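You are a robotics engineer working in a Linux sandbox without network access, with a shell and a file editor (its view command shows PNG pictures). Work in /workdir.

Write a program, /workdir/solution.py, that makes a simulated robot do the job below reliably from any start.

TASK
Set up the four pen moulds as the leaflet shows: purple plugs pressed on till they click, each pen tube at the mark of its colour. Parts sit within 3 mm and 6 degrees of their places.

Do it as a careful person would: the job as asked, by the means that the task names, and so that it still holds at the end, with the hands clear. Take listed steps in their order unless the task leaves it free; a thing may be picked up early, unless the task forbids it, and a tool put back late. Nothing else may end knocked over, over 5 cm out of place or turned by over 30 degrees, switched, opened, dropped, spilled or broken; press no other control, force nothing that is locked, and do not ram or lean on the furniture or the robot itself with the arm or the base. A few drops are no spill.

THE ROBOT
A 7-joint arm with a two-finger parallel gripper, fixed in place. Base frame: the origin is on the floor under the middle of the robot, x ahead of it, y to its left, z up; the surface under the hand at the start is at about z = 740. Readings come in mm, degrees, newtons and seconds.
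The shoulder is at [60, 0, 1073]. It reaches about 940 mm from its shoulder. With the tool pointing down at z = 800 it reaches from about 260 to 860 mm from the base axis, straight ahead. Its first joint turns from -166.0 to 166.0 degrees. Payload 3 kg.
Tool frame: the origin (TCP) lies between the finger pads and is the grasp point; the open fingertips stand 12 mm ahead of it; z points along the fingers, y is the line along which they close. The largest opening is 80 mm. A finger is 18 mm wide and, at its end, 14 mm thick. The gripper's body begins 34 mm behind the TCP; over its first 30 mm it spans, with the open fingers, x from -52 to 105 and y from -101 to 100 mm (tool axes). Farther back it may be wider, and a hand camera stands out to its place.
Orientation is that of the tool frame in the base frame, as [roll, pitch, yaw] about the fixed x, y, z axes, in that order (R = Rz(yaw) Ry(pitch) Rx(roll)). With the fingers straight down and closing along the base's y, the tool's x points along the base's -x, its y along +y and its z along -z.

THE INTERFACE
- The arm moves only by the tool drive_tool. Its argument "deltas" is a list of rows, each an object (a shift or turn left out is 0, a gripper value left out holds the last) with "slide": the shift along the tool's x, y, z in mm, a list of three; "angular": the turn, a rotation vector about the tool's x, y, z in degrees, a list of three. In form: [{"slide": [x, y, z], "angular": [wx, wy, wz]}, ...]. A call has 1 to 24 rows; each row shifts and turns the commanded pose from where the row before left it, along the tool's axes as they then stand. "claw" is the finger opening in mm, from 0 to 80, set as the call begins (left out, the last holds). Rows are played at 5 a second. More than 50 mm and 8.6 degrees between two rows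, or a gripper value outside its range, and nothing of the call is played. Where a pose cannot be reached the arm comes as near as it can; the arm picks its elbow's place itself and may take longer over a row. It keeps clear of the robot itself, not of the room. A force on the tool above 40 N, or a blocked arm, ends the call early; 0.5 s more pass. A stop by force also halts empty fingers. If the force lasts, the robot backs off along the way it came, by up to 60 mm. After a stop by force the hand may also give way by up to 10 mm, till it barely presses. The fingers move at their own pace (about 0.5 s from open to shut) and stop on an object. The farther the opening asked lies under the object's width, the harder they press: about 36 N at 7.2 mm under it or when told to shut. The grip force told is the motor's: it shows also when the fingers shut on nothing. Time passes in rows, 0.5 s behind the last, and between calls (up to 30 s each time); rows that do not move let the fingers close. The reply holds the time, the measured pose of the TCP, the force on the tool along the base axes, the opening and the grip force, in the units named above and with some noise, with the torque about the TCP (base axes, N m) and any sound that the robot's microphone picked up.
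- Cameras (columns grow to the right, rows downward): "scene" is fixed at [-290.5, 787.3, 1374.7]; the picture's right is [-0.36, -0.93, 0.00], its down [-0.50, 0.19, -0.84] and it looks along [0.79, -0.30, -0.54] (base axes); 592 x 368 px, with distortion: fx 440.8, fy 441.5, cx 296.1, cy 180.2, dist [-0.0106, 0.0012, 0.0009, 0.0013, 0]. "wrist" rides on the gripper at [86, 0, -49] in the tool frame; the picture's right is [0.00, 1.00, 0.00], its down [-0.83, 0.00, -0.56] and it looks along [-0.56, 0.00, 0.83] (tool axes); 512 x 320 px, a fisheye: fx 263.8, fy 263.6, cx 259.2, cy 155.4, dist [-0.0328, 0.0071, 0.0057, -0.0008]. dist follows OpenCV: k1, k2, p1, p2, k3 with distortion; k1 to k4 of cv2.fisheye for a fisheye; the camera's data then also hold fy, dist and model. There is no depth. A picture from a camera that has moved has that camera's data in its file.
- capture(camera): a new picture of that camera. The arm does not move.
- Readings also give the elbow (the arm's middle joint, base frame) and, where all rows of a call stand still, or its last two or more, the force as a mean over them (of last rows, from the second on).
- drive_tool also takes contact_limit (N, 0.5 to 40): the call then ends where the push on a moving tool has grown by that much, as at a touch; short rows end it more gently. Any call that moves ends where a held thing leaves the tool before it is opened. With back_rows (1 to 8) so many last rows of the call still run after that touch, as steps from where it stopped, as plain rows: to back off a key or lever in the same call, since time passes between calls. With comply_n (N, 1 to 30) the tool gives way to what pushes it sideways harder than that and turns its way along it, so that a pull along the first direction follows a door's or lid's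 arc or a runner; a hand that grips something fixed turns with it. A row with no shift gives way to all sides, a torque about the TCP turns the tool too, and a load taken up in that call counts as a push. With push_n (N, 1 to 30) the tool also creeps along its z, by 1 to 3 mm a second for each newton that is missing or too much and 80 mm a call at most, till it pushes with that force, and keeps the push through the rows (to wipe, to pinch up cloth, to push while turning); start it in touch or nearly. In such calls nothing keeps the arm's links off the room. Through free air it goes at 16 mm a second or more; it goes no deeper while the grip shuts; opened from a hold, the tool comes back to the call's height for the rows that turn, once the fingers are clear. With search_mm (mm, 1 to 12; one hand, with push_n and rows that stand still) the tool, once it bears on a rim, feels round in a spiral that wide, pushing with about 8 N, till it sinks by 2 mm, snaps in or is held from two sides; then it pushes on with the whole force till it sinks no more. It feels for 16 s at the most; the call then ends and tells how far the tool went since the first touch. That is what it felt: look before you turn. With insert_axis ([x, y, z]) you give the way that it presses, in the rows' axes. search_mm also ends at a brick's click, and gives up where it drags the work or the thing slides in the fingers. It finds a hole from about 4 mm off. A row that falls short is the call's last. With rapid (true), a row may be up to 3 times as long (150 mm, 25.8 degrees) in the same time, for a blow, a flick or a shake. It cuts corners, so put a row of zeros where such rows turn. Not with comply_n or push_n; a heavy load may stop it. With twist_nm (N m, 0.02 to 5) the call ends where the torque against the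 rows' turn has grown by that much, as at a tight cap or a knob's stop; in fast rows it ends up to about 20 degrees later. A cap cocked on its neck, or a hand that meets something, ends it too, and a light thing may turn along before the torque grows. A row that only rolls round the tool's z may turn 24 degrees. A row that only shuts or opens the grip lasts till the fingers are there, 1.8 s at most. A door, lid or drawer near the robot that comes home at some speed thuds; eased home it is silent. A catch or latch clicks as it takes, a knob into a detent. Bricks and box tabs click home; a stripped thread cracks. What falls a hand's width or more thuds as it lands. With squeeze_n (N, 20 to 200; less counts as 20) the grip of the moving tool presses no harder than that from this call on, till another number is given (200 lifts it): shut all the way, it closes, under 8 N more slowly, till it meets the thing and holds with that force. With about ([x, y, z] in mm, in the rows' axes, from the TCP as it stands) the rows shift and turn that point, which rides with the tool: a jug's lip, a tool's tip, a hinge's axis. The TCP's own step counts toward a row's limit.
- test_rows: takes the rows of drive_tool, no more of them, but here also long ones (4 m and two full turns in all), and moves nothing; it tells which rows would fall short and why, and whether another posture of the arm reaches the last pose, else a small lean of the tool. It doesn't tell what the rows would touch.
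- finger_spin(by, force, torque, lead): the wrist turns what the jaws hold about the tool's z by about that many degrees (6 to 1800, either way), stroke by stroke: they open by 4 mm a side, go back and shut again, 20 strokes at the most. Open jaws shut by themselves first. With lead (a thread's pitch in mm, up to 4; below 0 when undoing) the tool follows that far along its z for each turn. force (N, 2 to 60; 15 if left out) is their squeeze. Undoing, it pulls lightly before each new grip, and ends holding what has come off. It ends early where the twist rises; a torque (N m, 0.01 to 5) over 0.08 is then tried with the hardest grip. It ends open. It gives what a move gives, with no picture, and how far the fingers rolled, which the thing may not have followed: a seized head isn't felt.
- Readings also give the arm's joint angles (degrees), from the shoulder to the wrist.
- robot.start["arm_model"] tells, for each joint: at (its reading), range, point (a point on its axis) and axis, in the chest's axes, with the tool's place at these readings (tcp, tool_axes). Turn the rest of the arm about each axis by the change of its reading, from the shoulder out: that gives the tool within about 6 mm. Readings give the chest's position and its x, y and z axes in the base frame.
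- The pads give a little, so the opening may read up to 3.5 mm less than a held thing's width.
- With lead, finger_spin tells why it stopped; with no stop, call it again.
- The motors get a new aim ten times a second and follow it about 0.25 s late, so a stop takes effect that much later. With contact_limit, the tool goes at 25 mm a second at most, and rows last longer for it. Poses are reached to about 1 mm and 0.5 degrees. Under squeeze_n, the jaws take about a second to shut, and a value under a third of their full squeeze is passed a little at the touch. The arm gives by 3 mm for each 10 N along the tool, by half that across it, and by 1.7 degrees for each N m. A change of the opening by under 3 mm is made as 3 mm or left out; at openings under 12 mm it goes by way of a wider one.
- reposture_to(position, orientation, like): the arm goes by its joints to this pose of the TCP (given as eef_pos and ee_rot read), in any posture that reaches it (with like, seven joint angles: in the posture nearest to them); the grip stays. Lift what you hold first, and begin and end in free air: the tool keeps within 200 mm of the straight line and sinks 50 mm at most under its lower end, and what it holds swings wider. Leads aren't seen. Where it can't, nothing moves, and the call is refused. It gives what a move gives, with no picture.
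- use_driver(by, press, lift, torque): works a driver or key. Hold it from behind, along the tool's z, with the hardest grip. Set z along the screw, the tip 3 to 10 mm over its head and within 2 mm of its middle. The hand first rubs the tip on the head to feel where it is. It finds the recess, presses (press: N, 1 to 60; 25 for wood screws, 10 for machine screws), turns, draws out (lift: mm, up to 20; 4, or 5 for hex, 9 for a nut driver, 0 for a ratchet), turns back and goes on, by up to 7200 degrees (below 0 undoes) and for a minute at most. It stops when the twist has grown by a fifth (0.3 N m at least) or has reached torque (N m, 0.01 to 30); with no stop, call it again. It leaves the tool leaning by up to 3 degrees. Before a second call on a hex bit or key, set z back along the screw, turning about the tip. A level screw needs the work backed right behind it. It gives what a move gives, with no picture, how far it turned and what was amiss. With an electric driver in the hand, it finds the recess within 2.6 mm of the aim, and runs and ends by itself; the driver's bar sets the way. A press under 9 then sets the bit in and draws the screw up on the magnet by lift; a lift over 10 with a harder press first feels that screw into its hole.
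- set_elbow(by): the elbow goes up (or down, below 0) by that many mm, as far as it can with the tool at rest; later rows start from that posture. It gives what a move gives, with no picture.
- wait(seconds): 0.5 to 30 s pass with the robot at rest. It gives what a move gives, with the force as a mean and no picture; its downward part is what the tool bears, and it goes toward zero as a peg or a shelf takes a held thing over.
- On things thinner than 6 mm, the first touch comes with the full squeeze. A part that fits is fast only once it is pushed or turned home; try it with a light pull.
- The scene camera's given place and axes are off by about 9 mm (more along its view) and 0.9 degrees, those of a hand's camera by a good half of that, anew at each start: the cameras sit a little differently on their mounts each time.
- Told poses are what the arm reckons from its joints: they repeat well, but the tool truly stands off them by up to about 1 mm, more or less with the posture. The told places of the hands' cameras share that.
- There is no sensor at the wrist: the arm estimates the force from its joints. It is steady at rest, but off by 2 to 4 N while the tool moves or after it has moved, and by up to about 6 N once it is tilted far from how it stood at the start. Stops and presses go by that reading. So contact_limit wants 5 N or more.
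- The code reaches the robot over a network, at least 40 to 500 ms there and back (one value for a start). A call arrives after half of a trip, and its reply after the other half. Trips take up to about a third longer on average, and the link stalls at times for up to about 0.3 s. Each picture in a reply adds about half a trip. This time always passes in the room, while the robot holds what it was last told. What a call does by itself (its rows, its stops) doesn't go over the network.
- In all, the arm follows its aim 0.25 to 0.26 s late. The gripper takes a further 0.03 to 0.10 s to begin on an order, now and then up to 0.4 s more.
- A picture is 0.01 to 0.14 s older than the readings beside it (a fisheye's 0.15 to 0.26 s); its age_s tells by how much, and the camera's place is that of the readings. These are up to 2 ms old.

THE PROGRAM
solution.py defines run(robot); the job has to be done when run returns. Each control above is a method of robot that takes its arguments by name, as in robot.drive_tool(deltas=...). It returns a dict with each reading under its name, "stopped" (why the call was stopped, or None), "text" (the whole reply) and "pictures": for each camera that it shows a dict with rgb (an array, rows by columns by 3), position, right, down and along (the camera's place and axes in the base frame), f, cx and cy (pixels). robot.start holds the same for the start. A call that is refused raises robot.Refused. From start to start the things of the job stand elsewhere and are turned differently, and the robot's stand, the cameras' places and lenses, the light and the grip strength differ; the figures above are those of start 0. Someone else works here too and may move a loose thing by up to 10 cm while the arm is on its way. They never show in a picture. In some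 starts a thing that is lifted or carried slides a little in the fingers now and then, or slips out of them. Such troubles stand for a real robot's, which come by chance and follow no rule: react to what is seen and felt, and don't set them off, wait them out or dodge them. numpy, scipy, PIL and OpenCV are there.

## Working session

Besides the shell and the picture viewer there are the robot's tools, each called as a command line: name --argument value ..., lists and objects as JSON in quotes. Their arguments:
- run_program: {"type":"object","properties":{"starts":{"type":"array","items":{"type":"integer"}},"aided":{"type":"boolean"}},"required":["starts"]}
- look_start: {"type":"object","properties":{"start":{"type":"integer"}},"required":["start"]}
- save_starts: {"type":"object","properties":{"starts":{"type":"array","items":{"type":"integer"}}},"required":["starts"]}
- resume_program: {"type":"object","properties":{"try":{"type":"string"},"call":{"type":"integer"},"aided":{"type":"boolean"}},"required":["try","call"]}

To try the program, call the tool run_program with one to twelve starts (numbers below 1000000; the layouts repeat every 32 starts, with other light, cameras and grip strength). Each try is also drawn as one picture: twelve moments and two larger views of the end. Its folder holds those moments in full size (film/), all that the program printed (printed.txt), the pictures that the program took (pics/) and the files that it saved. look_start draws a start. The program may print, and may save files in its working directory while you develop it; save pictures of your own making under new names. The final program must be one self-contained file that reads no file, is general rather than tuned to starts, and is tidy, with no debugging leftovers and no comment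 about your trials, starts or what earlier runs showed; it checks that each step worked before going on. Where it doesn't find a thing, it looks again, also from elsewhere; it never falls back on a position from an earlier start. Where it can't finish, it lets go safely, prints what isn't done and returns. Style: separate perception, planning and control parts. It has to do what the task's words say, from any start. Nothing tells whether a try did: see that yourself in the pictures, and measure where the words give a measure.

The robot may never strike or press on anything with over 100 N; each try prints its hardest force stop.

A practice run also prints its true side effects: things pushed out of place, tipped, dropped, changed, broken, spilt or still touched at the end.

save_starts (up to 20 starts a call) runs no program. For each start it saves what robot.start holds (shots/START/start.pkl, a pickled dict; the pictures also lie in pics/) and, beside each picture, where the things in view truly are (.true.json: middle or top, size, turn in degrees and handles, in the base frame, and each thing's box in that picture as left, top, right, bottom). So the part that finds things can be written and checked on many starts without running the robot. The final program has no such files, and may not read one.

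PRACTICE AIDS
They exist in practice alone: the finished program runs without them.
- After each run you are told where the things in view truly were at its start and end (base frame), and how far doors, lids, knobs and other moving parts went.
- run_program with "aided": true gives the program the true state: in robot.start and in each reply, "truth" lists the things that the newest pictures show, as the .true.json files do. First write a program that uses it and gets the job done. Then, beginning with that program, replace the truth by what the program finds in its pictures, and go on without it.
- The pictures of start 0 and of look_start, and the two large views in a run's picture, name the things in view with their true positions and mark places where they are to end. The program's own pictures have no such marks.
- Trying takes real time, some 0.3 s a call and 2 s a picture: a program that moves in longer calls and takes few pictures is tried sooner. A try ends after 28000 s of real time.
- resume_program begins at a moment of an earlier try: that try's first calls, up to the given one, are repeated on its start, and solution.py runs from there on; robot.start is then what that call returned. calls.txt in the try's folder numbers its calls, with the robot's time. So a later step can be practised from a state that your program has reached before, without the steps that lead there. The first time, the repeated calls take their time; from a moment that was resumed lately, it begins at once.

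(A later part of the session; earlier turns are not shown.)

```bash
cd /workdir && ls && wc -l src/*.py
```

```text
base_lib.py
build.py
cal.pkl
d_collect.py
dbg.py
dev.py
ed.py
geo.py
lg.sh
matf.py
mats.pkl
mont.py
p1.py
p2.py
p3.py
p4.py
p5.py
p6.py
p7.py
p8.py
p9.py
pics
resume.py
runs
shots
solution.py
src
start0
t1.py
t10.py
t11.py
t12.py
t13.py
t14.py
t15.py
t16.py
t17.py
t18.py
t19.py
t2.py
t20.py
t21.py
t22.py
t23.py
t24.py
t25.py
t26.py
t27.py
t28.py
t29.py
t3.py
t30.py
t31.py
t32.py
t33.py
t34.py
t35.py
t36.py
t37.py
t38.py
t39.py
t4.py
t40.py
t41.py
t42.py
t43.py
t44.py
t45.py
t46.py
t47.py
t48.py
t49.py
t5.py
t50.py
t51.py
t52.py
t6.py
t7.py
t8.py
t9.py
tab.py
v
x1.py
x2.py
x3.py
x5.py
   102 src/a_geometry.py
   188 src/b_view.py
   117 src/c_shapes.py
    64 src/d1_fit.py
   161 src/d2_ground.py
   412 src/d3_parts.py
    48 src/d4_seat.py
    76 src/e_kin.py
    91 src/f_room.py
   453 src/g_plan.py
   166 src/h_arm.py
   131 src/i_look.py
   194 src/j_hand.py
   110 src/k_job.py
  2313 total
```

```bash
cd /workdir && cat src/a_geometry.py src/b_view.py src/c_shapes.py
```

```text
"""Assemble four pen moulds: plugs, tubes, stoppers and sleeves, in the leaflet's order.

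Lengths are in mm, in the robot's base frame. The file has five parts: geometry, perception, planning,
control and the job itself.
"""
import contextlib
import functools
import itertools
from dataclasses import dataclass, field

import cv2
import numpy as np
from scipy import ndimage, optimize, spatial
from scipy.spatial.transform import Rotation

# ======================================================================================================
# Geometry
# ======================================================================================================

UP = np.array([0.0, 0.0, 1.0])


def unit(v):
    v = np.asarray(v, float)
    return v / (np.linalg.norm(v, axis=-1, keepdims=True) + 1e-12)


def turn(rotvec_deg):
    return Rotation.from_rotvec(np.radians(rotvec_deg)).as_matrix()


def rotvec_of(matrix):
    return np.degrees(Rotation.from_matrix(matrix).as_rotvec())


def angle_between(a, b):
    return float(np.degrees(np.arccos(np.clip(unit(a) @ unit(b), -1, 1))))


def frame_along(axis):
    """A rotation whose z is `axis`: the shortest turn from upright."""
    x, y, z = unit(axis)
    if z < -0.9999:
        return np.diag([1.0, -1.0, -1.0])
    k = 1 / (1 + z)
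    return np.array([[1 - k * x * x, -k * x * y, x], [-k * x * y, 1 - k * y * y, y], [-x, -y, z]])


def hand_axes(heading, lean=0.0):
    """Tool axes with the fingers down, the camera looking toward `heading`, the fingers leaning that way."""
    return turn([0, 0, heading]) @ turn([0, -lean, 0]) @ np.diag([-1.0, 1.0, -1.0])


@dataclass
class Pose:
    p: np.ndarray
    R: np.ndarray

    def to_world(self, local):
        return np.asarray(local) @ self.R.T + self.p

    def to_local(self, world):
        return (np.asarray(world) - self.p) @ self.R

    def shifted(self, delta):
        return Pose(self.p + delta, self.R)

    def nudged(self, x):
        """Shifted by x[:3] and turned by x[3:6] (degrees), both in its own axes."""
        return Pose(self.p + self.R @ x[:3], self.R @ turn(x[3:6]))

    def toward(self, other, share):
        return Pose(self.p + share * (other.p - self.p), self.R @ turn(share * rotvec_of(self.R.T @ other.R)))

    def laid_on(self, other):
        """Moved to the other's place, and turned the shortest way till its z lies along the other's."""
        return Pose(other.p, self.R @ frame_along(other.axis @ self.R))

    def apart(self, other):
        """The distance and the angle to another pose."""
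        return np.linalg.norm(other.p - self.p), np.linalg.norm(rotvec_of(self.R.T @ other.R))

    def near(self, other, distance, angle):
        return bool((np.array(self.apart(other)) < (distance, angle)).all())

    def inverse(self):
        return Pose(-self.p @ self.R, self.R.T)

    def __matmul__(self, other):
        return Pose(self.to_world(other.p), self.R @ other.R)

    @property
    def axis(self):
        return self.R[:, 2]

    @property
    def heading(self):
        return float(np.degrees(np.arctan2(self.R[1, 0], self.R[0, 0])))


def box_corners(low, high):
    return np.array(list(itertools.product(*zip(low, high))), float)


# ======================================================================================================
# Perception: cameras and edge fitting
# ======================================================================================================

@dataclass
class Calibration:
    """What all pictures of one camera share: the correction of its told place, and its colour cast."""
    mount: np.ndarray = field(default_factory=lambda: np.zeros(6))
    white: np.ndarray = field(default_factory=lambda: np.ones(3))


class View:
    """One picture with its camera."""

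    def __init__(self, picture, calibration, tool=None, gap=None):
        axes = np.array([picture["right"], picture["down"], picture["along"]], float).T
        self.told = Pose(np.array(picture["position"], float), Rotation.from_matrix(axes).as_matrix())
        self.calibration, self.tool, self.gap = calibration, tool, gap
        self.focal = np.array([picture["f"], picture.get("fy", picture["f"])], float)
        self.middle = np.array([picture["cx"], picture["cy"]], float)
        self.dist = list(picture.get("dist", [])) + [0.0] * 5
        self.fisheye = picture.get("model") == "fisheye"
        self.rgb = cv2.GaussianBlur(np.asarray(picture["rgb"], np.float32), (0, 0), 0.6)
        self.recalibrate()

    def recalibrate(self):
        self.camera = self.told.nudged(self.calibration.mount)
        self.clear = self._clear_pixels(self.gap)
        self.cache = {}

    def chroma(self):
        """The logarithms of red over green and of blue over green."""
        logs = np.log(self.rgb / self.calibration.white + 4).astype(np.float32)
        return logs[..., 0] - logs[..., 1], logs[..., 2] - logs[..., 1]

    def trust(self, points):
        """The weight of this picture's evidence about points: full from near by, fading with distance."""
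        if not self.fisheye:
            return np.ones(np.shape(points)[:-1])
        return 1 / (1 + (((points - self.camera.p) ** 2).sum(-1) / 340 ** 2) ** 3)

    def project(self, points, camera=None):
        q = (camera or self.camera).to_local(points)
        d = self.dist
        if self.fisheye:
            r = np.hypot(q[..., 0], q[..., 1]) + 1e-9
            t = np.minimum(np.arctan2(r, q[..., 2]), 1.5)
            t2 = t * t
            xy = q[..., :2] * (t * (1 + t2 * (d[0] + t2 * (d[1] + t2 * (d[2] + t2 * d[3])))) / r)[..., None]
        else:
            a, b = (np.clip(q[..., i] / np.maximum(q[..., 2], 1e-3), -1.5, 1.5) for i in (0, 1))
            r2 = a * a + b * b
            k = 1 + r2 * (d[0] + r2 * (d[1] + r2 * d[4]))
            xy = np.stack([a * k + 2 * d[2] * a * b + d[3] * (r2 + 2 * a * a),
                           b * k + 2 * d[3] * a * b + d[2] * (r2 + 2 * b * b)], -1)
        return xy * self.focal + self.middle

    def sample(self, image, pixels):
        """Bilinear values of `image` at pixels of any array shape; zero outside."""
        flat = np.asarray(pixels, np.float32).reshape(-1, 2)
        count = len(flat)
        width = 1024 if count > 1024 else max(count, 1)
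        padded = np.zeros((max(-(-count // width), 1) * width, 2), np.float32)
        padded[:count] = flat
        values = cv2.remap(image, padded.reshape(-1, width, 2), None, cv2.INTER_LINEAR)
        return values.reshape((-1,) + image.shape[2:])[:count].reshape(pixels.shape[:-1] + image.shape[2:])

    def sees(self, points):
        return self.sample(self.clear, self.project(points)) > 0.99

    def rays(self):
        """The direction, in the base frame, in which each pixel of the hand's camera looks."""
        rows, cols = np.mgrid[:self.clear.shape[0], :self.clear.shape[1]]
        xy = (np.dstack([cols, rows]) - self.middle) / self.focal
        angles = np.linspace(0, 1.45, 200)
        radii = self.project(np.c_[np.sin(angles), 0 * angles, np.cos(angles)], Pose(np.zeros(3), np.eye(3)))
        t = np.interp(np.linalg.norm(xy, axis=2), (radii[:, 0] - self.middle[0]) / self.focal[0], angles)
        return np.dstack([unit(xy) * np.sin(t)[..., None], np.cos(t)]) @ self.camera.R.T

    def hits(self, rays, z):
        """Where each pixel's ray comes down to a height."""
        return self.camera.p + rays * ((z - self.camera.p[2]) / np.minimum(rays[..., 2], -0.05))[..., None]

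    def hide(self, mask):
        """Leave pixels out of all that follows."""
        self.clear = self.clear * ~mask
        self.cache = {}

    def covered_by(self, rays, pose, low, high):
        """The pixels that show a box."""
        eye, local = pose.to_local(self.camera.p), rays @ pose.R + 1e-9
        ends = (np.array(low) - eye) / local, (np.array(high) - eye) / local
        return np.maximum(np.minimum(*ends).max(2), 0) < np.maximum(*ends).min(2)

    def scale_at(self, point):
        """Pixels per mm at a point."""
        return self.focal[0] / np.linalg.norm(point - self.camera.p)

    def _clear_pixels(self, gap):
        """1 where the picture shows the room: not its rim, not the fingers."""
        height, width = self.rgb.shape[:2]
        clear = np.zeros((height, width), np.float32)
        clear[3:-3, 3:-3] = 1
        if self.fisheye:
            rows, cols = np.mgrid[:height, :width]
            clear[np.hypot(cols - self.middle[0], rows - self.middle[1]) > 1.03 * self.focal[0]] = 0
        if gap is not None:
            spare = 1.5 if self.calibration.mount.any() else 6.0
            for side, (inner, outer, back, front) in itertools.product((-1, 1), ((0, 14, -12, 12), (5, 27, -40, -8))):
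                corners = box_corners((-10 - spare, gap / 2 + inner - spare, back),
                                      (10 + spare, gap / 2 + outer + spare, front + spare)) * (1, side, 1)
                hull = cv2.convexHull(self.project(self.tool.to_world(corners)).astype(np.int32))
                cv2.fillConvexPoly(clear, hull, 0)
        return clear


OPPONENT = np.array([[0.58, 0.58, 0.58], [1.0, -1.0, 0.0], [0.58, 0.58, -1.16]], np.float32).T


def find_edges(view, pixels, normals, reach, smooth=0):
    """The offset along each normal to the strongest colour step nearby, and that step's contrast."""
    steps = np.arange(-reach - 2, reach + 2.01, 0.5)
    strips = view.sample(view.rgb, pixels[:, None] + steps[:, None] * normals[:, None])
    if smooth:
        strips = ndimage.uniform_filter1d(strips, smooth, axis=0, mode="nearest")
    slope = np.linalg.norm(ndimage.gaussian_filter1d(strips @ OPPONENT, 1.2, axis=1, order=1), axis=2) * 2
    peak = np.zeros_like(slope)
    crest = (slope[:, 4:-4] >= slope[:, 3:-5]) & (slope[:, 4:-4] > slope[:, 5:-3])
    peak[:, 4:-4] = slope[:, 4:-4] * crest
    best = (np.sqrt(peak) * np.exp(-0.5 * (steps / (0.8 * reach)) ** 2)).argmax(1).clip(1, len(steps) - 2)
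    rows = np.arange(len(pixels))
    a, b, c = slope[rows, best - 1], slope[rows, best], slope[rows, best + 1]
    offset = steps[best] + 0.25 * np.clip((a - c) / (a - 2 * b + c - 1e-6), -2, 2)
    return offset, peak[rows, best] / (strips.mean((1, 2)) + 25)


@dataclass
class Fit:
    x: np.ndarray
    support: float
    count: int
    spread: np.ndarray


def fit_edges(contour, views, sigmas, reaches, camera_of=None, contrast=0.03, smooth=0):
    """Find the parameters that lay a model's contour on the pictures' edges.

    contour(x, view, full) gives points, tangents and, if `full`, which of them can be seen. `sigmas` is
    the prior on x around zero, `reaches` the search distances in pixels, coarse to fine.
    """
    sigmas = np.asarray(sigmas, float)
    x, free = np.zeros(len(sigmas)), np.flatnonzero(sigmas > 0)
    camera_of = camera_of or (lambda x, view: view.camera)
    fit = Fit(x, 0.0, 0, sigmas)
    for reach in reaches:
        slopes, offsets, weights = [], [], []
        for view in views:
            points, tangents, seen = contour(x, view, True)
            camera = camera_of(x, view)
            pixels = view.project(points, camera)
            seen = seen & (view.sample(view.clear, pixels) > 0.99)
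            if seen.sum() < 5:
                continue
            pixels = pixels[seen]
            along = unit(view.project(points[seen] + 0.2 * tangents[seen], camera) - pixels)
            normals = along[:, ::-1] * (1, -1)
            offset, strength = find_edges(view, pixels, normals, reach, smooth)
            moved = [x + 0.02 * np.eye(len(x))[i] for i in free]
            slopes.append(np.stack([((view.project(contour(y, view, False)[0][seen], camera_of(y, view)) - pixels)
                                     * normals).sum(1) / 0.02 for y in moved], 1))
            offsets.append(offset)
            weights.append(strength ** 2 / (strength ** 2 + contrast ** 2))
        if not slopes:
            return fit
        slopes, offsets, weights = np.vstack(slopes), np.concatenate(offsets), np.concatenate(weights)
        step, scale = np.zeros(len(free)), max(0.35 * reach, 0.5)
        for _ in range(8):
            robust = weights / (1 + ((offsets - slopes @ step) / scale) ** 2) ** 2
            normal = slopes.T @ (slopes * robust[:, None]) + np.diag(sigmas[free] ** -2)
            step = np.linalg.solve(normal, slopes.T @ (robust * offsets) - x[free] / sigmas[free] ** 2)
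        x, spread = x.copy(), np.zeros(len(x))
        x[free] += step
        spread[free] = np.sqrt(np.diag(np.linalg.inv(normal)))
        close = np.abs(offsets - slopes @ step) < 0.9
        fit = Fit(x, float((weights * close).mean()), len(offsets), spread)
    return fit


# ======================================================================================================
# Perception: what the things look like
# ======================================================================================================

class Shape:
    """A turned part. `profile` lists (radius, height) from the foot up; the origin is at half height."""

    def __init__(self, profile, bore=0.0, clear=False):
        self.radii, heights = np.array(profile, float).T
        self.length = heights[-1]
        self.heights = heights - self.length / 2
        self.half = self.length / 2
        self.radius = self.radii.max()
        self.bore, self.clear = bore, clear
        around = np.radians(np.arange(0, 360, 45) + 22.5)
        rims = list(zip(self.radii, self.heights))
        rims += [(self.radius_at(z), z) for z in np.arange(8 - self.half, self.half, 8)]
        self.feelers = np.array([(r * np.cos(a), r * np.sin(a), z) for r, z in rims for a in around - around[0]])
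        self.probes = np.array([((self.radius_at(z) - 1.5) * np.cos(a), (self.radius_at(z) - 1.5) * np.sin(a), z)
                                for z in np.linspace(-0.9, 0.9, 4) * self.half for a in around])

    def radius_at(self, z):
        return np.interp(z, self.heights + np.arange(len(self.heights)) * 1e-6, self.radii, left=-1, right=-1)

    def contour(self, pose, eye, full=True, spacing=1.6):
        """Points and tangents of the edges seen from `eye`; with `full`, also which of them show."""
        cx, cy, cz = pose.to_local(eye)
        bearing, away = np.arctan2(cy, cx), np.hypot(cx, cy) + 1e-6
        points, tangents, always = [], [], []
        rims = [(r, z, self.clear) for r, z in zip(self.radii, self.heights)]
        rims += [(self.bore, z, self.clear or z * cz > 0) for z in (-self.half, self.half) if self.bore]
        for r, z, shown in rims:
            a = bearing + np.linspace(0, 2 * np.pi, int(2 * np.pi * r / spacing), endpoint=False)
            points.append(np.stack([r * np.cos(a), r * np.sin(a), np.full_like(a, z)], 1))
            tangents.append(np.stack([-np.sin(a), np.cos(a), 0 * a], 1))
            always.append(np.full(len(a), shown))
        for i, side in itertools.product(np.flatnonzero(np.diff(self.heights) > 1), (-1, 1)):
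            rise = self.heights[i + 1] - self.heights[i]
            slope = (self.radii[i + 1] - self.radii[i]) / rise
            up = np.linspace(0, rise, int(rise / spacing) + 2)[1:-1]
            a = bearing + side * np.arccos(np.clip((self.radii[i] + slope * (cz - self.heights[i])) / away, -1, 1))
            r = self.radii[i] + slope * up
            points.append(np.stack([r * np.cos(a), r * np.sin(a), self.heights[i] + up], 1))
            tangents.append(np.tile([slope * np.cos(a), slope * np.sin(a), 1], (len(up), 1)))
            always.append(np.full(len(up), self.clear))
        points, seen = np.vstack(points), np.concatenate(always)
        if full and not self.clear:
            reach = np.geomspace(0.7, max(self.length, 2 * self.radius), 16)
            rays = points[:, None] + np.r_[-reach, reach][:, None] * unit(points - (cx, cy, cz))[:, None]
            seen |= ~self.holds(rays, -0.08).any(1)
        return pose.to_world(points), np.vstack(tangents) @ pose.R.T, seen

    def holds(self, local, margin=0.0):
        z = local[..., 2]
        radius = self.radius_at(np.clip(z, -self.half + 1e-3, self.half - 1e-3))
        return (np.abs(z) < self.half + margin) & (np.hypot(local[..., 0], local[..., 1]) < radius + margin)

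    def surface(self, spacing=3.0):
        """Points all over the outside."""
        rings = [(self.radius_at(z), z) for z in np.arange(-self.half + 0.01, self.half, spacing)]
        rings += list(zip(self.radii, self.heights))
        rings += [(r, self.heights[end]) for end in (0, -1) for r in np.arange(0.1, self.radii[end], spacing)]
        return np.array([(r * np.cos(a), r * np.sin(a), z) for r, z in rings
                         for a in np.linspace(0, 2 * np.pi, int(2 * np.pi * r / spacing) + 1, endpoint=False)])


SHAPES = {
    "plug": Shape([(17, 0), (17, 11.5), (12, 11.5), (12, 18), (10.5, 20), (5.2, 20), (5.2, 30.5), (3.6, 34)]),
    "tube": Shape([(7.5, 0), (7.5, 60)], bore=5.5),
    "stopper": Shape([(3.2, 0), (5.2, 4.3), (5.2, 11.8), (7.5, 11.8), (7.5, 25)]),
    "sleeve": Shape([(14.8, 0), (14.8, 80)], bore=12.4, clear=True),
}
PIN = Shape([(4.5, 0), (4.5, 6.5), (3.3, 8)])
STOPPER_HEAD = Shape([(7.5, 0), (7.5, 13.2)])
ORDER = ("plug", "tube", "stopper", "sleeve")
SEAT = {"plug": 0.0, "tube": 20.0, "stopper": 68.5, "sleeve": 11.4}     # of the foot, above the base's top
ENTRY = {"plug": 8.0, "tube": 14.0, "stopper": 11.8, "sleeve": 82.5}    # how far it slides down to that seat
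COLOURS = ("red", "yellow", "green", "blue")

# The base, about the middle of its top face, with the red mark toward -x.
BASE_HALF = np.array([130.0, 45.0])
BASE_HEIGHT = 22.0
STATION_X = np.array([-93.0, -31.0, 31.0, 93.0])
MARK_Y, MARK_HALF, PIN_Y = -35.3, np.array([20.0, 9.0]), 8.1

TABLE_HEIGHT = 740.0

# The fingers, in the tool's frame.
FINGERTIP, PAD_BACK, FINGER_HALF = 12.0, -5.0, 9.0

# The work board, about the middle of its top face, with x across it and away from the robot.
BOARD_HALF = np.array([100.0, 420.0])
BOARD_HEIGHT = FIXTURE_HEIGHT = 12.0
ELBOW_ROOM = 165.0      # how far past the board's ends the arm may go
WORK_AREA = ((-320, -580), (300, 620))

# Behind the board the leaflet stands, leaning back, between flat piles of stock.
LEAFLET_HALF, LEAFLET_HEIGHT, LEAFLET_SLOPE, PILE_HEIGHT = 210.0, 265.0, 2.0, 45.0


def rectangle_edges(middle, half, counts, sunk=0.6):
    """Points and tangents round a level rectangle, whose softened edges show a little below its face."""
    points, tangents = [], []
    for axis, side in itertools.product((0, 1), (-1, 1)):
        edge = np.full((counts[axis], 3), -sunk)
        edge[:, axis] = middle[axis] + np.linspace(-1, 1, counts[axis]) * (half[axis] - 3)
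        edge[:, 1 - axis] = middle[1 - axis] + side * half[1 - axis]
        points.append(edge)
        tangents.append(np.tile(np.eye(3)[axis], (len(edge), 1)))
    return np.vstack(points), np.vstack(tangents)


BASE_EDGES = [np.vstack(lines) for lines in zip(
    rectangle_edges((0, 0), BASE_HALF - 0.6, (12, 8)),
    *(rectangle_edges((x, MARK_Y), MARK_HALF, (8, 6)) for x in STATION_X))]
```

```bash
cd /workdir && cat src/d1_fit.py src/d2_ground.py src/d4_seat.py
```

```text
# ======================================================================================================
# Perception: exact poses
# ======================================================================================================

def fit_part(shape, pose, views, sigmas=(3, 3, 3, 5, 5), reaches=(4, 3, 2, 1.5)):
    """Refine a part's pose on the pictures' edges. `sigmas` are in its own axes: shifts, then tilts."""
    def contour(x, view, full):
        return shape.contour(pose.nudged(np.r_[x, 0]), view.camera.p, full)

    fit = fit_edges(contour, views, sigmas, reaches, contrast=0.015 if shape.clear else 0.03,
                    smooth=5 if shape.clear else 0)
    return pose.nudged(np.r_[fit.x, 0]), fit


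def fit_base(base, views, sigmas=(4, 4, 2, 2, 2, 3), reaches=(6, 4, 3, 2, 2), calibrate=False):
    """Refine the base's pose on its marks and rim; with `calibrate`, the camera's mount along with it."""
    def contour(x, view, full):
        pose = base.nudged(x[:6])
        return pose.to_world(BASE_EDGES[0]), BASE_EDGES[1] @ pose.R.T, np.ones(len(BASE_EDGES[0]), bool)

    def camera_of(x, view):
        return view.told.nudged(view.calibration.mount + x[6:]) if calibrate else view.camera

    fit = fit_edges(contour, views, list(sigmas) + [5, 5, 8, 1, 1, 1] * calibrate, reaches, camera_of)
    return base.nudged(fit.x[:6]), fit


def fit_held(shape, held, view, squash):
    """Refine where a part sits in the hand; `held` is its pose in the tool's frame, `squash` the share of its
    width that the fingers leave it."""
    eye = view.tool.to_local(view.camera.p)

    def contour(x, view, full):
        points, tangents, seen = shape.contour(held.nudged(np.r_[x[:3], 0, x[3], 0]), eye, full, 1.2)
        scale = (1, squash + x[4] / 10, 1)
        return view.tool.to_world(points * scale), (tangents * scale) @ view.tool.R.T, seen

    fit = fit_edges(contour, [view], (1.5, 0.3, 3, 3, 0.6), (8, 5, 3, 2), contrast=0.015 if shape.clear else 0.03,
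                    smooth=5 if shape.clear else 0)
    return held.nudged(np.r_[fit.x[:3], 0, fit.x[3], 0]), fit


def slide_in_hand(shape, held, view, squash):
    """How far a held part has slid toward its foot; None if it has swung round or is not to be seen."""
    pose, fit = fit_held(shape, held, view, squash)
    support = fit.support + (0.08 if shape.clear else 0.04)
    for slide in np.arange(3, 31, 3) if support < 0.85 else ():
        other, fit = fit_held(shape, held.shifted(-slide * held.axis), view, squash)
        if slide < 0.7 * shape.half + 6 and fit.count > 20 and fit.support > support:
            pose, support = other, fit.support
    ends = np.outer((-shape.half, shape.half), UP)
    sight = unit(held.to_world(ends) - view.tool.to_local(view.camera.p))

    def as_seen(shifts):
        """One picture tells little about depth."""
        return (shifts - 0.8 * sight * (shifts * sight).sum(1, keepdims=True))[:, ::2].ravel()

    moved, per_mm = as_seen(pose.to_world(ends) - held.to_world(ends)), as_seen(np.tile(-held.axis, (2, 1)))
    slide = moved @ per_mm / (per_mm @ per_mm + 0.1)
    if support < 0.42 or np.linalg.norm(moved - slide * per_mm) > 3.5:
        return None
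    return slide if abs(slide) > 2.5 else 0.0


# ======================================================================================================
# Perception: the board and the base
# ======================================================================================================

def ramp(x, start, end):
    return np.clip((x - start) / (end - start), 0, 1).astype(np.float32)


class Grid:
    """A level raster in the axes of `frame`; rows run along its x, columns along its y."""

    def __init__(self, frame, low, high, cell):
        self.frame, self.low, self.cell = frame, np.array(low, float), cell
        self.xy = np.dstack(np.meshgrid(*(np.arange(a, b, cell) for a, b in zip(low, high)), indexing="ij"))
        self.shape = self.xy.shape[:2]

    def points(self, z=0.0):
        return self.frame.to_world(np.dstack([self.xy, np.full(self.shape, z)]))

    def index(self, points):
        cells = np.rint((self.frame.to_local(points)[..., :2] - self.low) / self.cell).astype(int)
        return cells[..., 0].clip(0, self.shape[0] - 1), cells[..., 1].clip(0, self.shape[1] - 1)

    def gather(self, views, image_of, z=0.0):
        """What the pictures show at height z, near views counting most, and how well each cell is seen."""
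        points, total, weight = self.points(z), 0.0, 0.0
        for view in views:
            pixels, image = view.project(points), np.atleast_3d(image_of(view))
            share = (view.sample(view.clear, pixels) * view.trust(points))[..., None]
            total, weight = total + share * np.atleast_3d(view.sample(image, pixels)), weight + share
        return (total / (weight + 0.02)).astype(np.float32), weight[..., 0].astype(np.float32)


def paints(view):
    """How much each pixel has the colour of a mark or tube (one layer a colour) and of a plug."""
    if "paints" not in view.cache:
        red, blue = view.chroma()
        view.cache["paints"] = np.dstack([
            ramp(red, 0.45, 0.8) * ramp(red + 0.8 * blue, 0.2, 0.5),
            ramp(blue, -0.55, -0.85) * ramp(red + 0.5 * blue, 0.2, 0.0) * ramp(red, -0.15, 0.0),
            ramp(red, -0.25, -0.5) * ramp(blue, 0.0, -0.2),
            ramp(blue - red, 0.45, 0.75) * ramp(red, 0.0, -0.15) * ramp(blue, 0.1, 0.3),
            ramp(red, 0.03, 0.11) * ramp(blue, 0.12, 0.25)])
    return view.cache["paints"]


def find_board(views, height):
    """The dark work board's rough pose: the best place for a dark, cool rectangle on the table."""
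    def darkness(view):
        value = np.log((view.rgb[..., 0] + 6) / (view.rgb[..., 2] + 6)) + 0.5 * np.log(view.rgb.mean(2) + 6)
        return np.clip(2 * (np.percentile(value[view.clear > 0], 60) - value), -0.5, 1).astype(np.float32)

    def box(image, margin):
        size = tuple(int(2 * (half + margin) / grid.cell) | 1 for half in BOARD_HALF[::-1])
        return cv2.boxFilter(image, -1, size, normalize=False, borderType=cv2.BORDER_CONSTANT)

    grid = Grid(Pose(height * UP, np.eye(3)), (-1200, -1200), (1201, 1201), 6.0)
    dark, seen = grid.gather(views, darkness)
    seen = (seen > 0.05).astype(np.float32)
    x, y = grid.xy[..., 0], grid.xy[..., 1]
    best = (-np.inf, None)
    for heading in np.arange(-90, 90, 1.5):
        spin = cv2.getRotationMatrix2D(((grid.shape[0] - 1) / 2,) * 2, -heading, 1)
        value, count = (cv2.warpAffine(image, spin, grid.shape) for image in (dark[..., 0] * seen, seen))
        inner, area = box(value, 0), box(count, 0)
        score = inner / (area + 100) - (box(value, 50) - inner) / (box(count, 50) - area + 100)
        score *= np.minimum(area * grid.cell ** 2 / (2.8 * BOARD_HALF.prod()), 1)
        score[(x < 300) | (x > 950) | (np.abs(y) > 500)] = -np.inf
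        cell = np.unravel_index(score.argmax(), score.shape)
        if score[cell] > best[0]:
            best = (score[cell], Pose(height * UP, turn(heading * UP)).nudged(np.r_[grid.xy[cell], np.zeros(4)]))
    return best[1]


def fit_board(board, views, sigmas=(8, 8, 2, 0, 0, 1.5), reaches=(14, 10, 6, 3, 2, 2)):
    points, tangents = rectangle_edges((0, 0), BOARD_HALF - 0.4, (12, 40), 0.9)
    outward = unit(points * (1 - tangents) * (1, 1, 0))

    def contour(x, view, full):
        side_shows = ((board.to_local(view.camera.p) - points) * outward).sum(1) > 0
        edge = board.nudged(x).to_world(points - np.outer(side_shows, UP) * BOARD_HEIGHT)
        return edge, tangents @ board.R.T, np.linalg.norm(edge - view.camera.p, axis=1) < 420

    fit = fit_edges(contour, views, sigmas, reaches, contrast=0.1)
    return board.nudged(fit.x), fit


def find_base(board, views):
    """The base's rough pose from the row of its four marks, or None."""
    grid = Grid(board, *WORK_AREA, 4.0)
    marks = cv2.blur(grid.gather(views, lambda view: paints(view)[..., :4], BASE_HEIGHT)[0], (5, 5))
    best = (0.12, None)
    for heading in np.arange(0, 360, 3.0):
        R = turn(heading * UP)
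        shifts = np.c_[STATION_X, np.full(4, MARK_Y)] @ R[:2, :2].T / grid.cell
        found = np.array([cv2.warpAffine(marks[..., k], np.array([[1, 0, -dy], [0, 1, -dx]]), grid.shape[::-1])
                          for k, (dx, dy) in enumerate(shifts)])
        score = (np.sort(found, 0)[:3] + 0.01).prod(0) ** (1 / 3)
        cell = np.unravel_index(score.argmax(), score.shape)
        if score[cell] > best[0]:
            best = (score[cell], board @ Pose(np.r_[grid.xy[cell], BASE_HEIGHT], R))
    return best[1]


def calibrate(base, views, side_views):
    """Correct the hand camera's mount and colour cast on the base's marks. Gives the base's pose and fit.

    `views` look straight at the base; `side_views`, which have it off their middle, tell the camera's roll.
    """
    calibration, marks = views[0].calibration, np.c_[STATION_X, np.full(4, MARK_Y), np.zeros(4)]
    sightings = []
    for view, k in itertools.product(views, range(4)):
        where = base.to_world(marks[k])
        _, _, stats, middles = cv2.connectedComponentsWithStats((paints(view)[..., k] > 0.4).astype(np.uint8))
        scale = view.scale_at(where)
        off = np.linalg.norm(middles - view.project(where), axis=1) / scale
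        off[np.abs(np.log(stats[:, 4] / (3.2 * MARK_HALF.prod() * scale ** 2))) > 0.8] = np.inf
        if off.min() < 30:
            sightings.append((view, marks[k], middles[off.argmin()]))

    def misses(x):
        pose = base.nudged(x[:6])
        return np.concatenate([x / (10, 10, 2, 2, 2, 4, 6, 6, 8, 1, 1, 1)] + [
            view.project(pose.to_world(mark), view.told.nudged(calibration.mount + x[6:])) - pixel
            for view, mark, pixel in sightings])

    x = optimize.least_squares(misses, np.zeros(12), loss="soft_l1").x
    calibration.mount += x[6:]
    base = base.nudged(x[:6])
    for chosen in (views, views + side_views):
        base, fit = fit_base(base, chosen, calibrate=True)
        calibration.mount += fit.x[6:]
    for view in views + side_views:
        view.recalibrate()
    calibration.white = white_of(base, views)
    return base, fit


def white_of(base, views):
    """The colour cast of the pictures, read from the base's white top."""
    points = base.to_world([(x, 32, 0) for x in range(-115, 116, 10)])
    colours = np.vstack([view.sample(view.rgb, view.project(points))[view.sees(points)] for view in views])
    colours = colours[colours.max(1) < 245]
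    return np.median(colours / colours.mean(1, keepdims=True), 0) if len(colours) else np.ones(3)


def find_leaflet(grid, foreign):
    """The pose of the leaflet's foot and how well it fits: the best place for an edge of its width in a map of
    what is not bare table."""
    offsets, best = np.moveaxis(np.mgrid[-50:51, -50:51], 0, -1) * grid.cell, (None, -np.inf)
    for heading in np.arange(-30, 31, 1.0):
        depth, aside = np.moveaxis(offsets @ turn(heading * UP)[:2, :2], -1, 0)
        inside = ramp(depth, -3, 3) * ramp(np.abs(aside) - LEAFLET_HALF, 3, -3) * (depth < 50)
        around = (1 - inside) * (np.abs(depth - 15) < 35) * (np.abs(aside) < LEAFLET_HALF + 20)
        score = cv2.filter2D(foreign.astype(np.float32), -1, inside / inside.sum() - around / around.sum())
        cell = np.unravel_index(np.where(np.abs(grid.xy[..., 1]) < 200, score, -1).argmax(), score.shape)
        if score[cell] > best[1]:
            best = (grid.frame.nudged(np.r_[grid.xy[cell], 0, 0, 0, heading]), score[cell])
    return best


# ======================================================================================================
# Perception: the moulds
# ======================================================================================================

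BASE_SUPPORT = 0.45
SEATED = 2.0        # how far above its seat a part may be seen


def showing(scene, kind, station):
    """The shape and pose of what shows of a mounted part."""
    seat = scene.seat(kind, station)
    if kind != "stopper":
        return SHAPES[kind], seat
    return STOPPER_HEAD, seat.shifted((SHAPES[kind].half - STOPPER_HEAD.half) * seat.axis)


def follow_base(scene, view):
    """Correct the base's place on the board by one picture. False if the picture does not show it there."""
    base, fit = fit_base(scene.base, [view], (1, 1, 0, 0, 0, 0.3), (5, 3, 2))
    if fit.count >= 30 and fit.support > BASE_SUPPORT:
        scene.move_base(base)
    return fit.count < 30 or fit.support > 0.3


def paint_share(views, shape, pose, layer):
    """How much of a part's middle shows in one of the paints."""
    points = pose.to_world(shape.probes * (0.7, 0.7, 1))
    values = np.concatenate([view.sample(paints(view), view.project(points))[view.sees(points), layer]
                             for view in views])
    return values.mean() if len(values) else 0.0


def height_over_seat(scene, views, part):
    """How far above its seat a mounted part stands; None if the pictures do not show it."""
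    shape, seat = showing(scene, part.kind, part.station)
    least, found = (0.52 if shape.clear else 0.65) + 0.1 * (len(views) == 1), []
    for height in (0, 4, 8):
        pose, fit = fit_part(shape, seat.shifted(height * seat.axis), views, (0.8, 0.8, 1, 1.2, 1.2), (3, 2, 1.5))
        score = fit.support
        if shape.clear:
            score += rim_score(scene, views, pose)
        elif part.kind != "stopper":
            score += 0.5 * paint_share(views, shape, pose, part.layer)
        if fit.count > 30 and score > least and (pose.p - seat.p) @ seat.axis > -2.5:
            found.append((score - 0.01 * height, (pose.p - seat.p) @ seat.axis))
    return max(found)[1] if found else None
```

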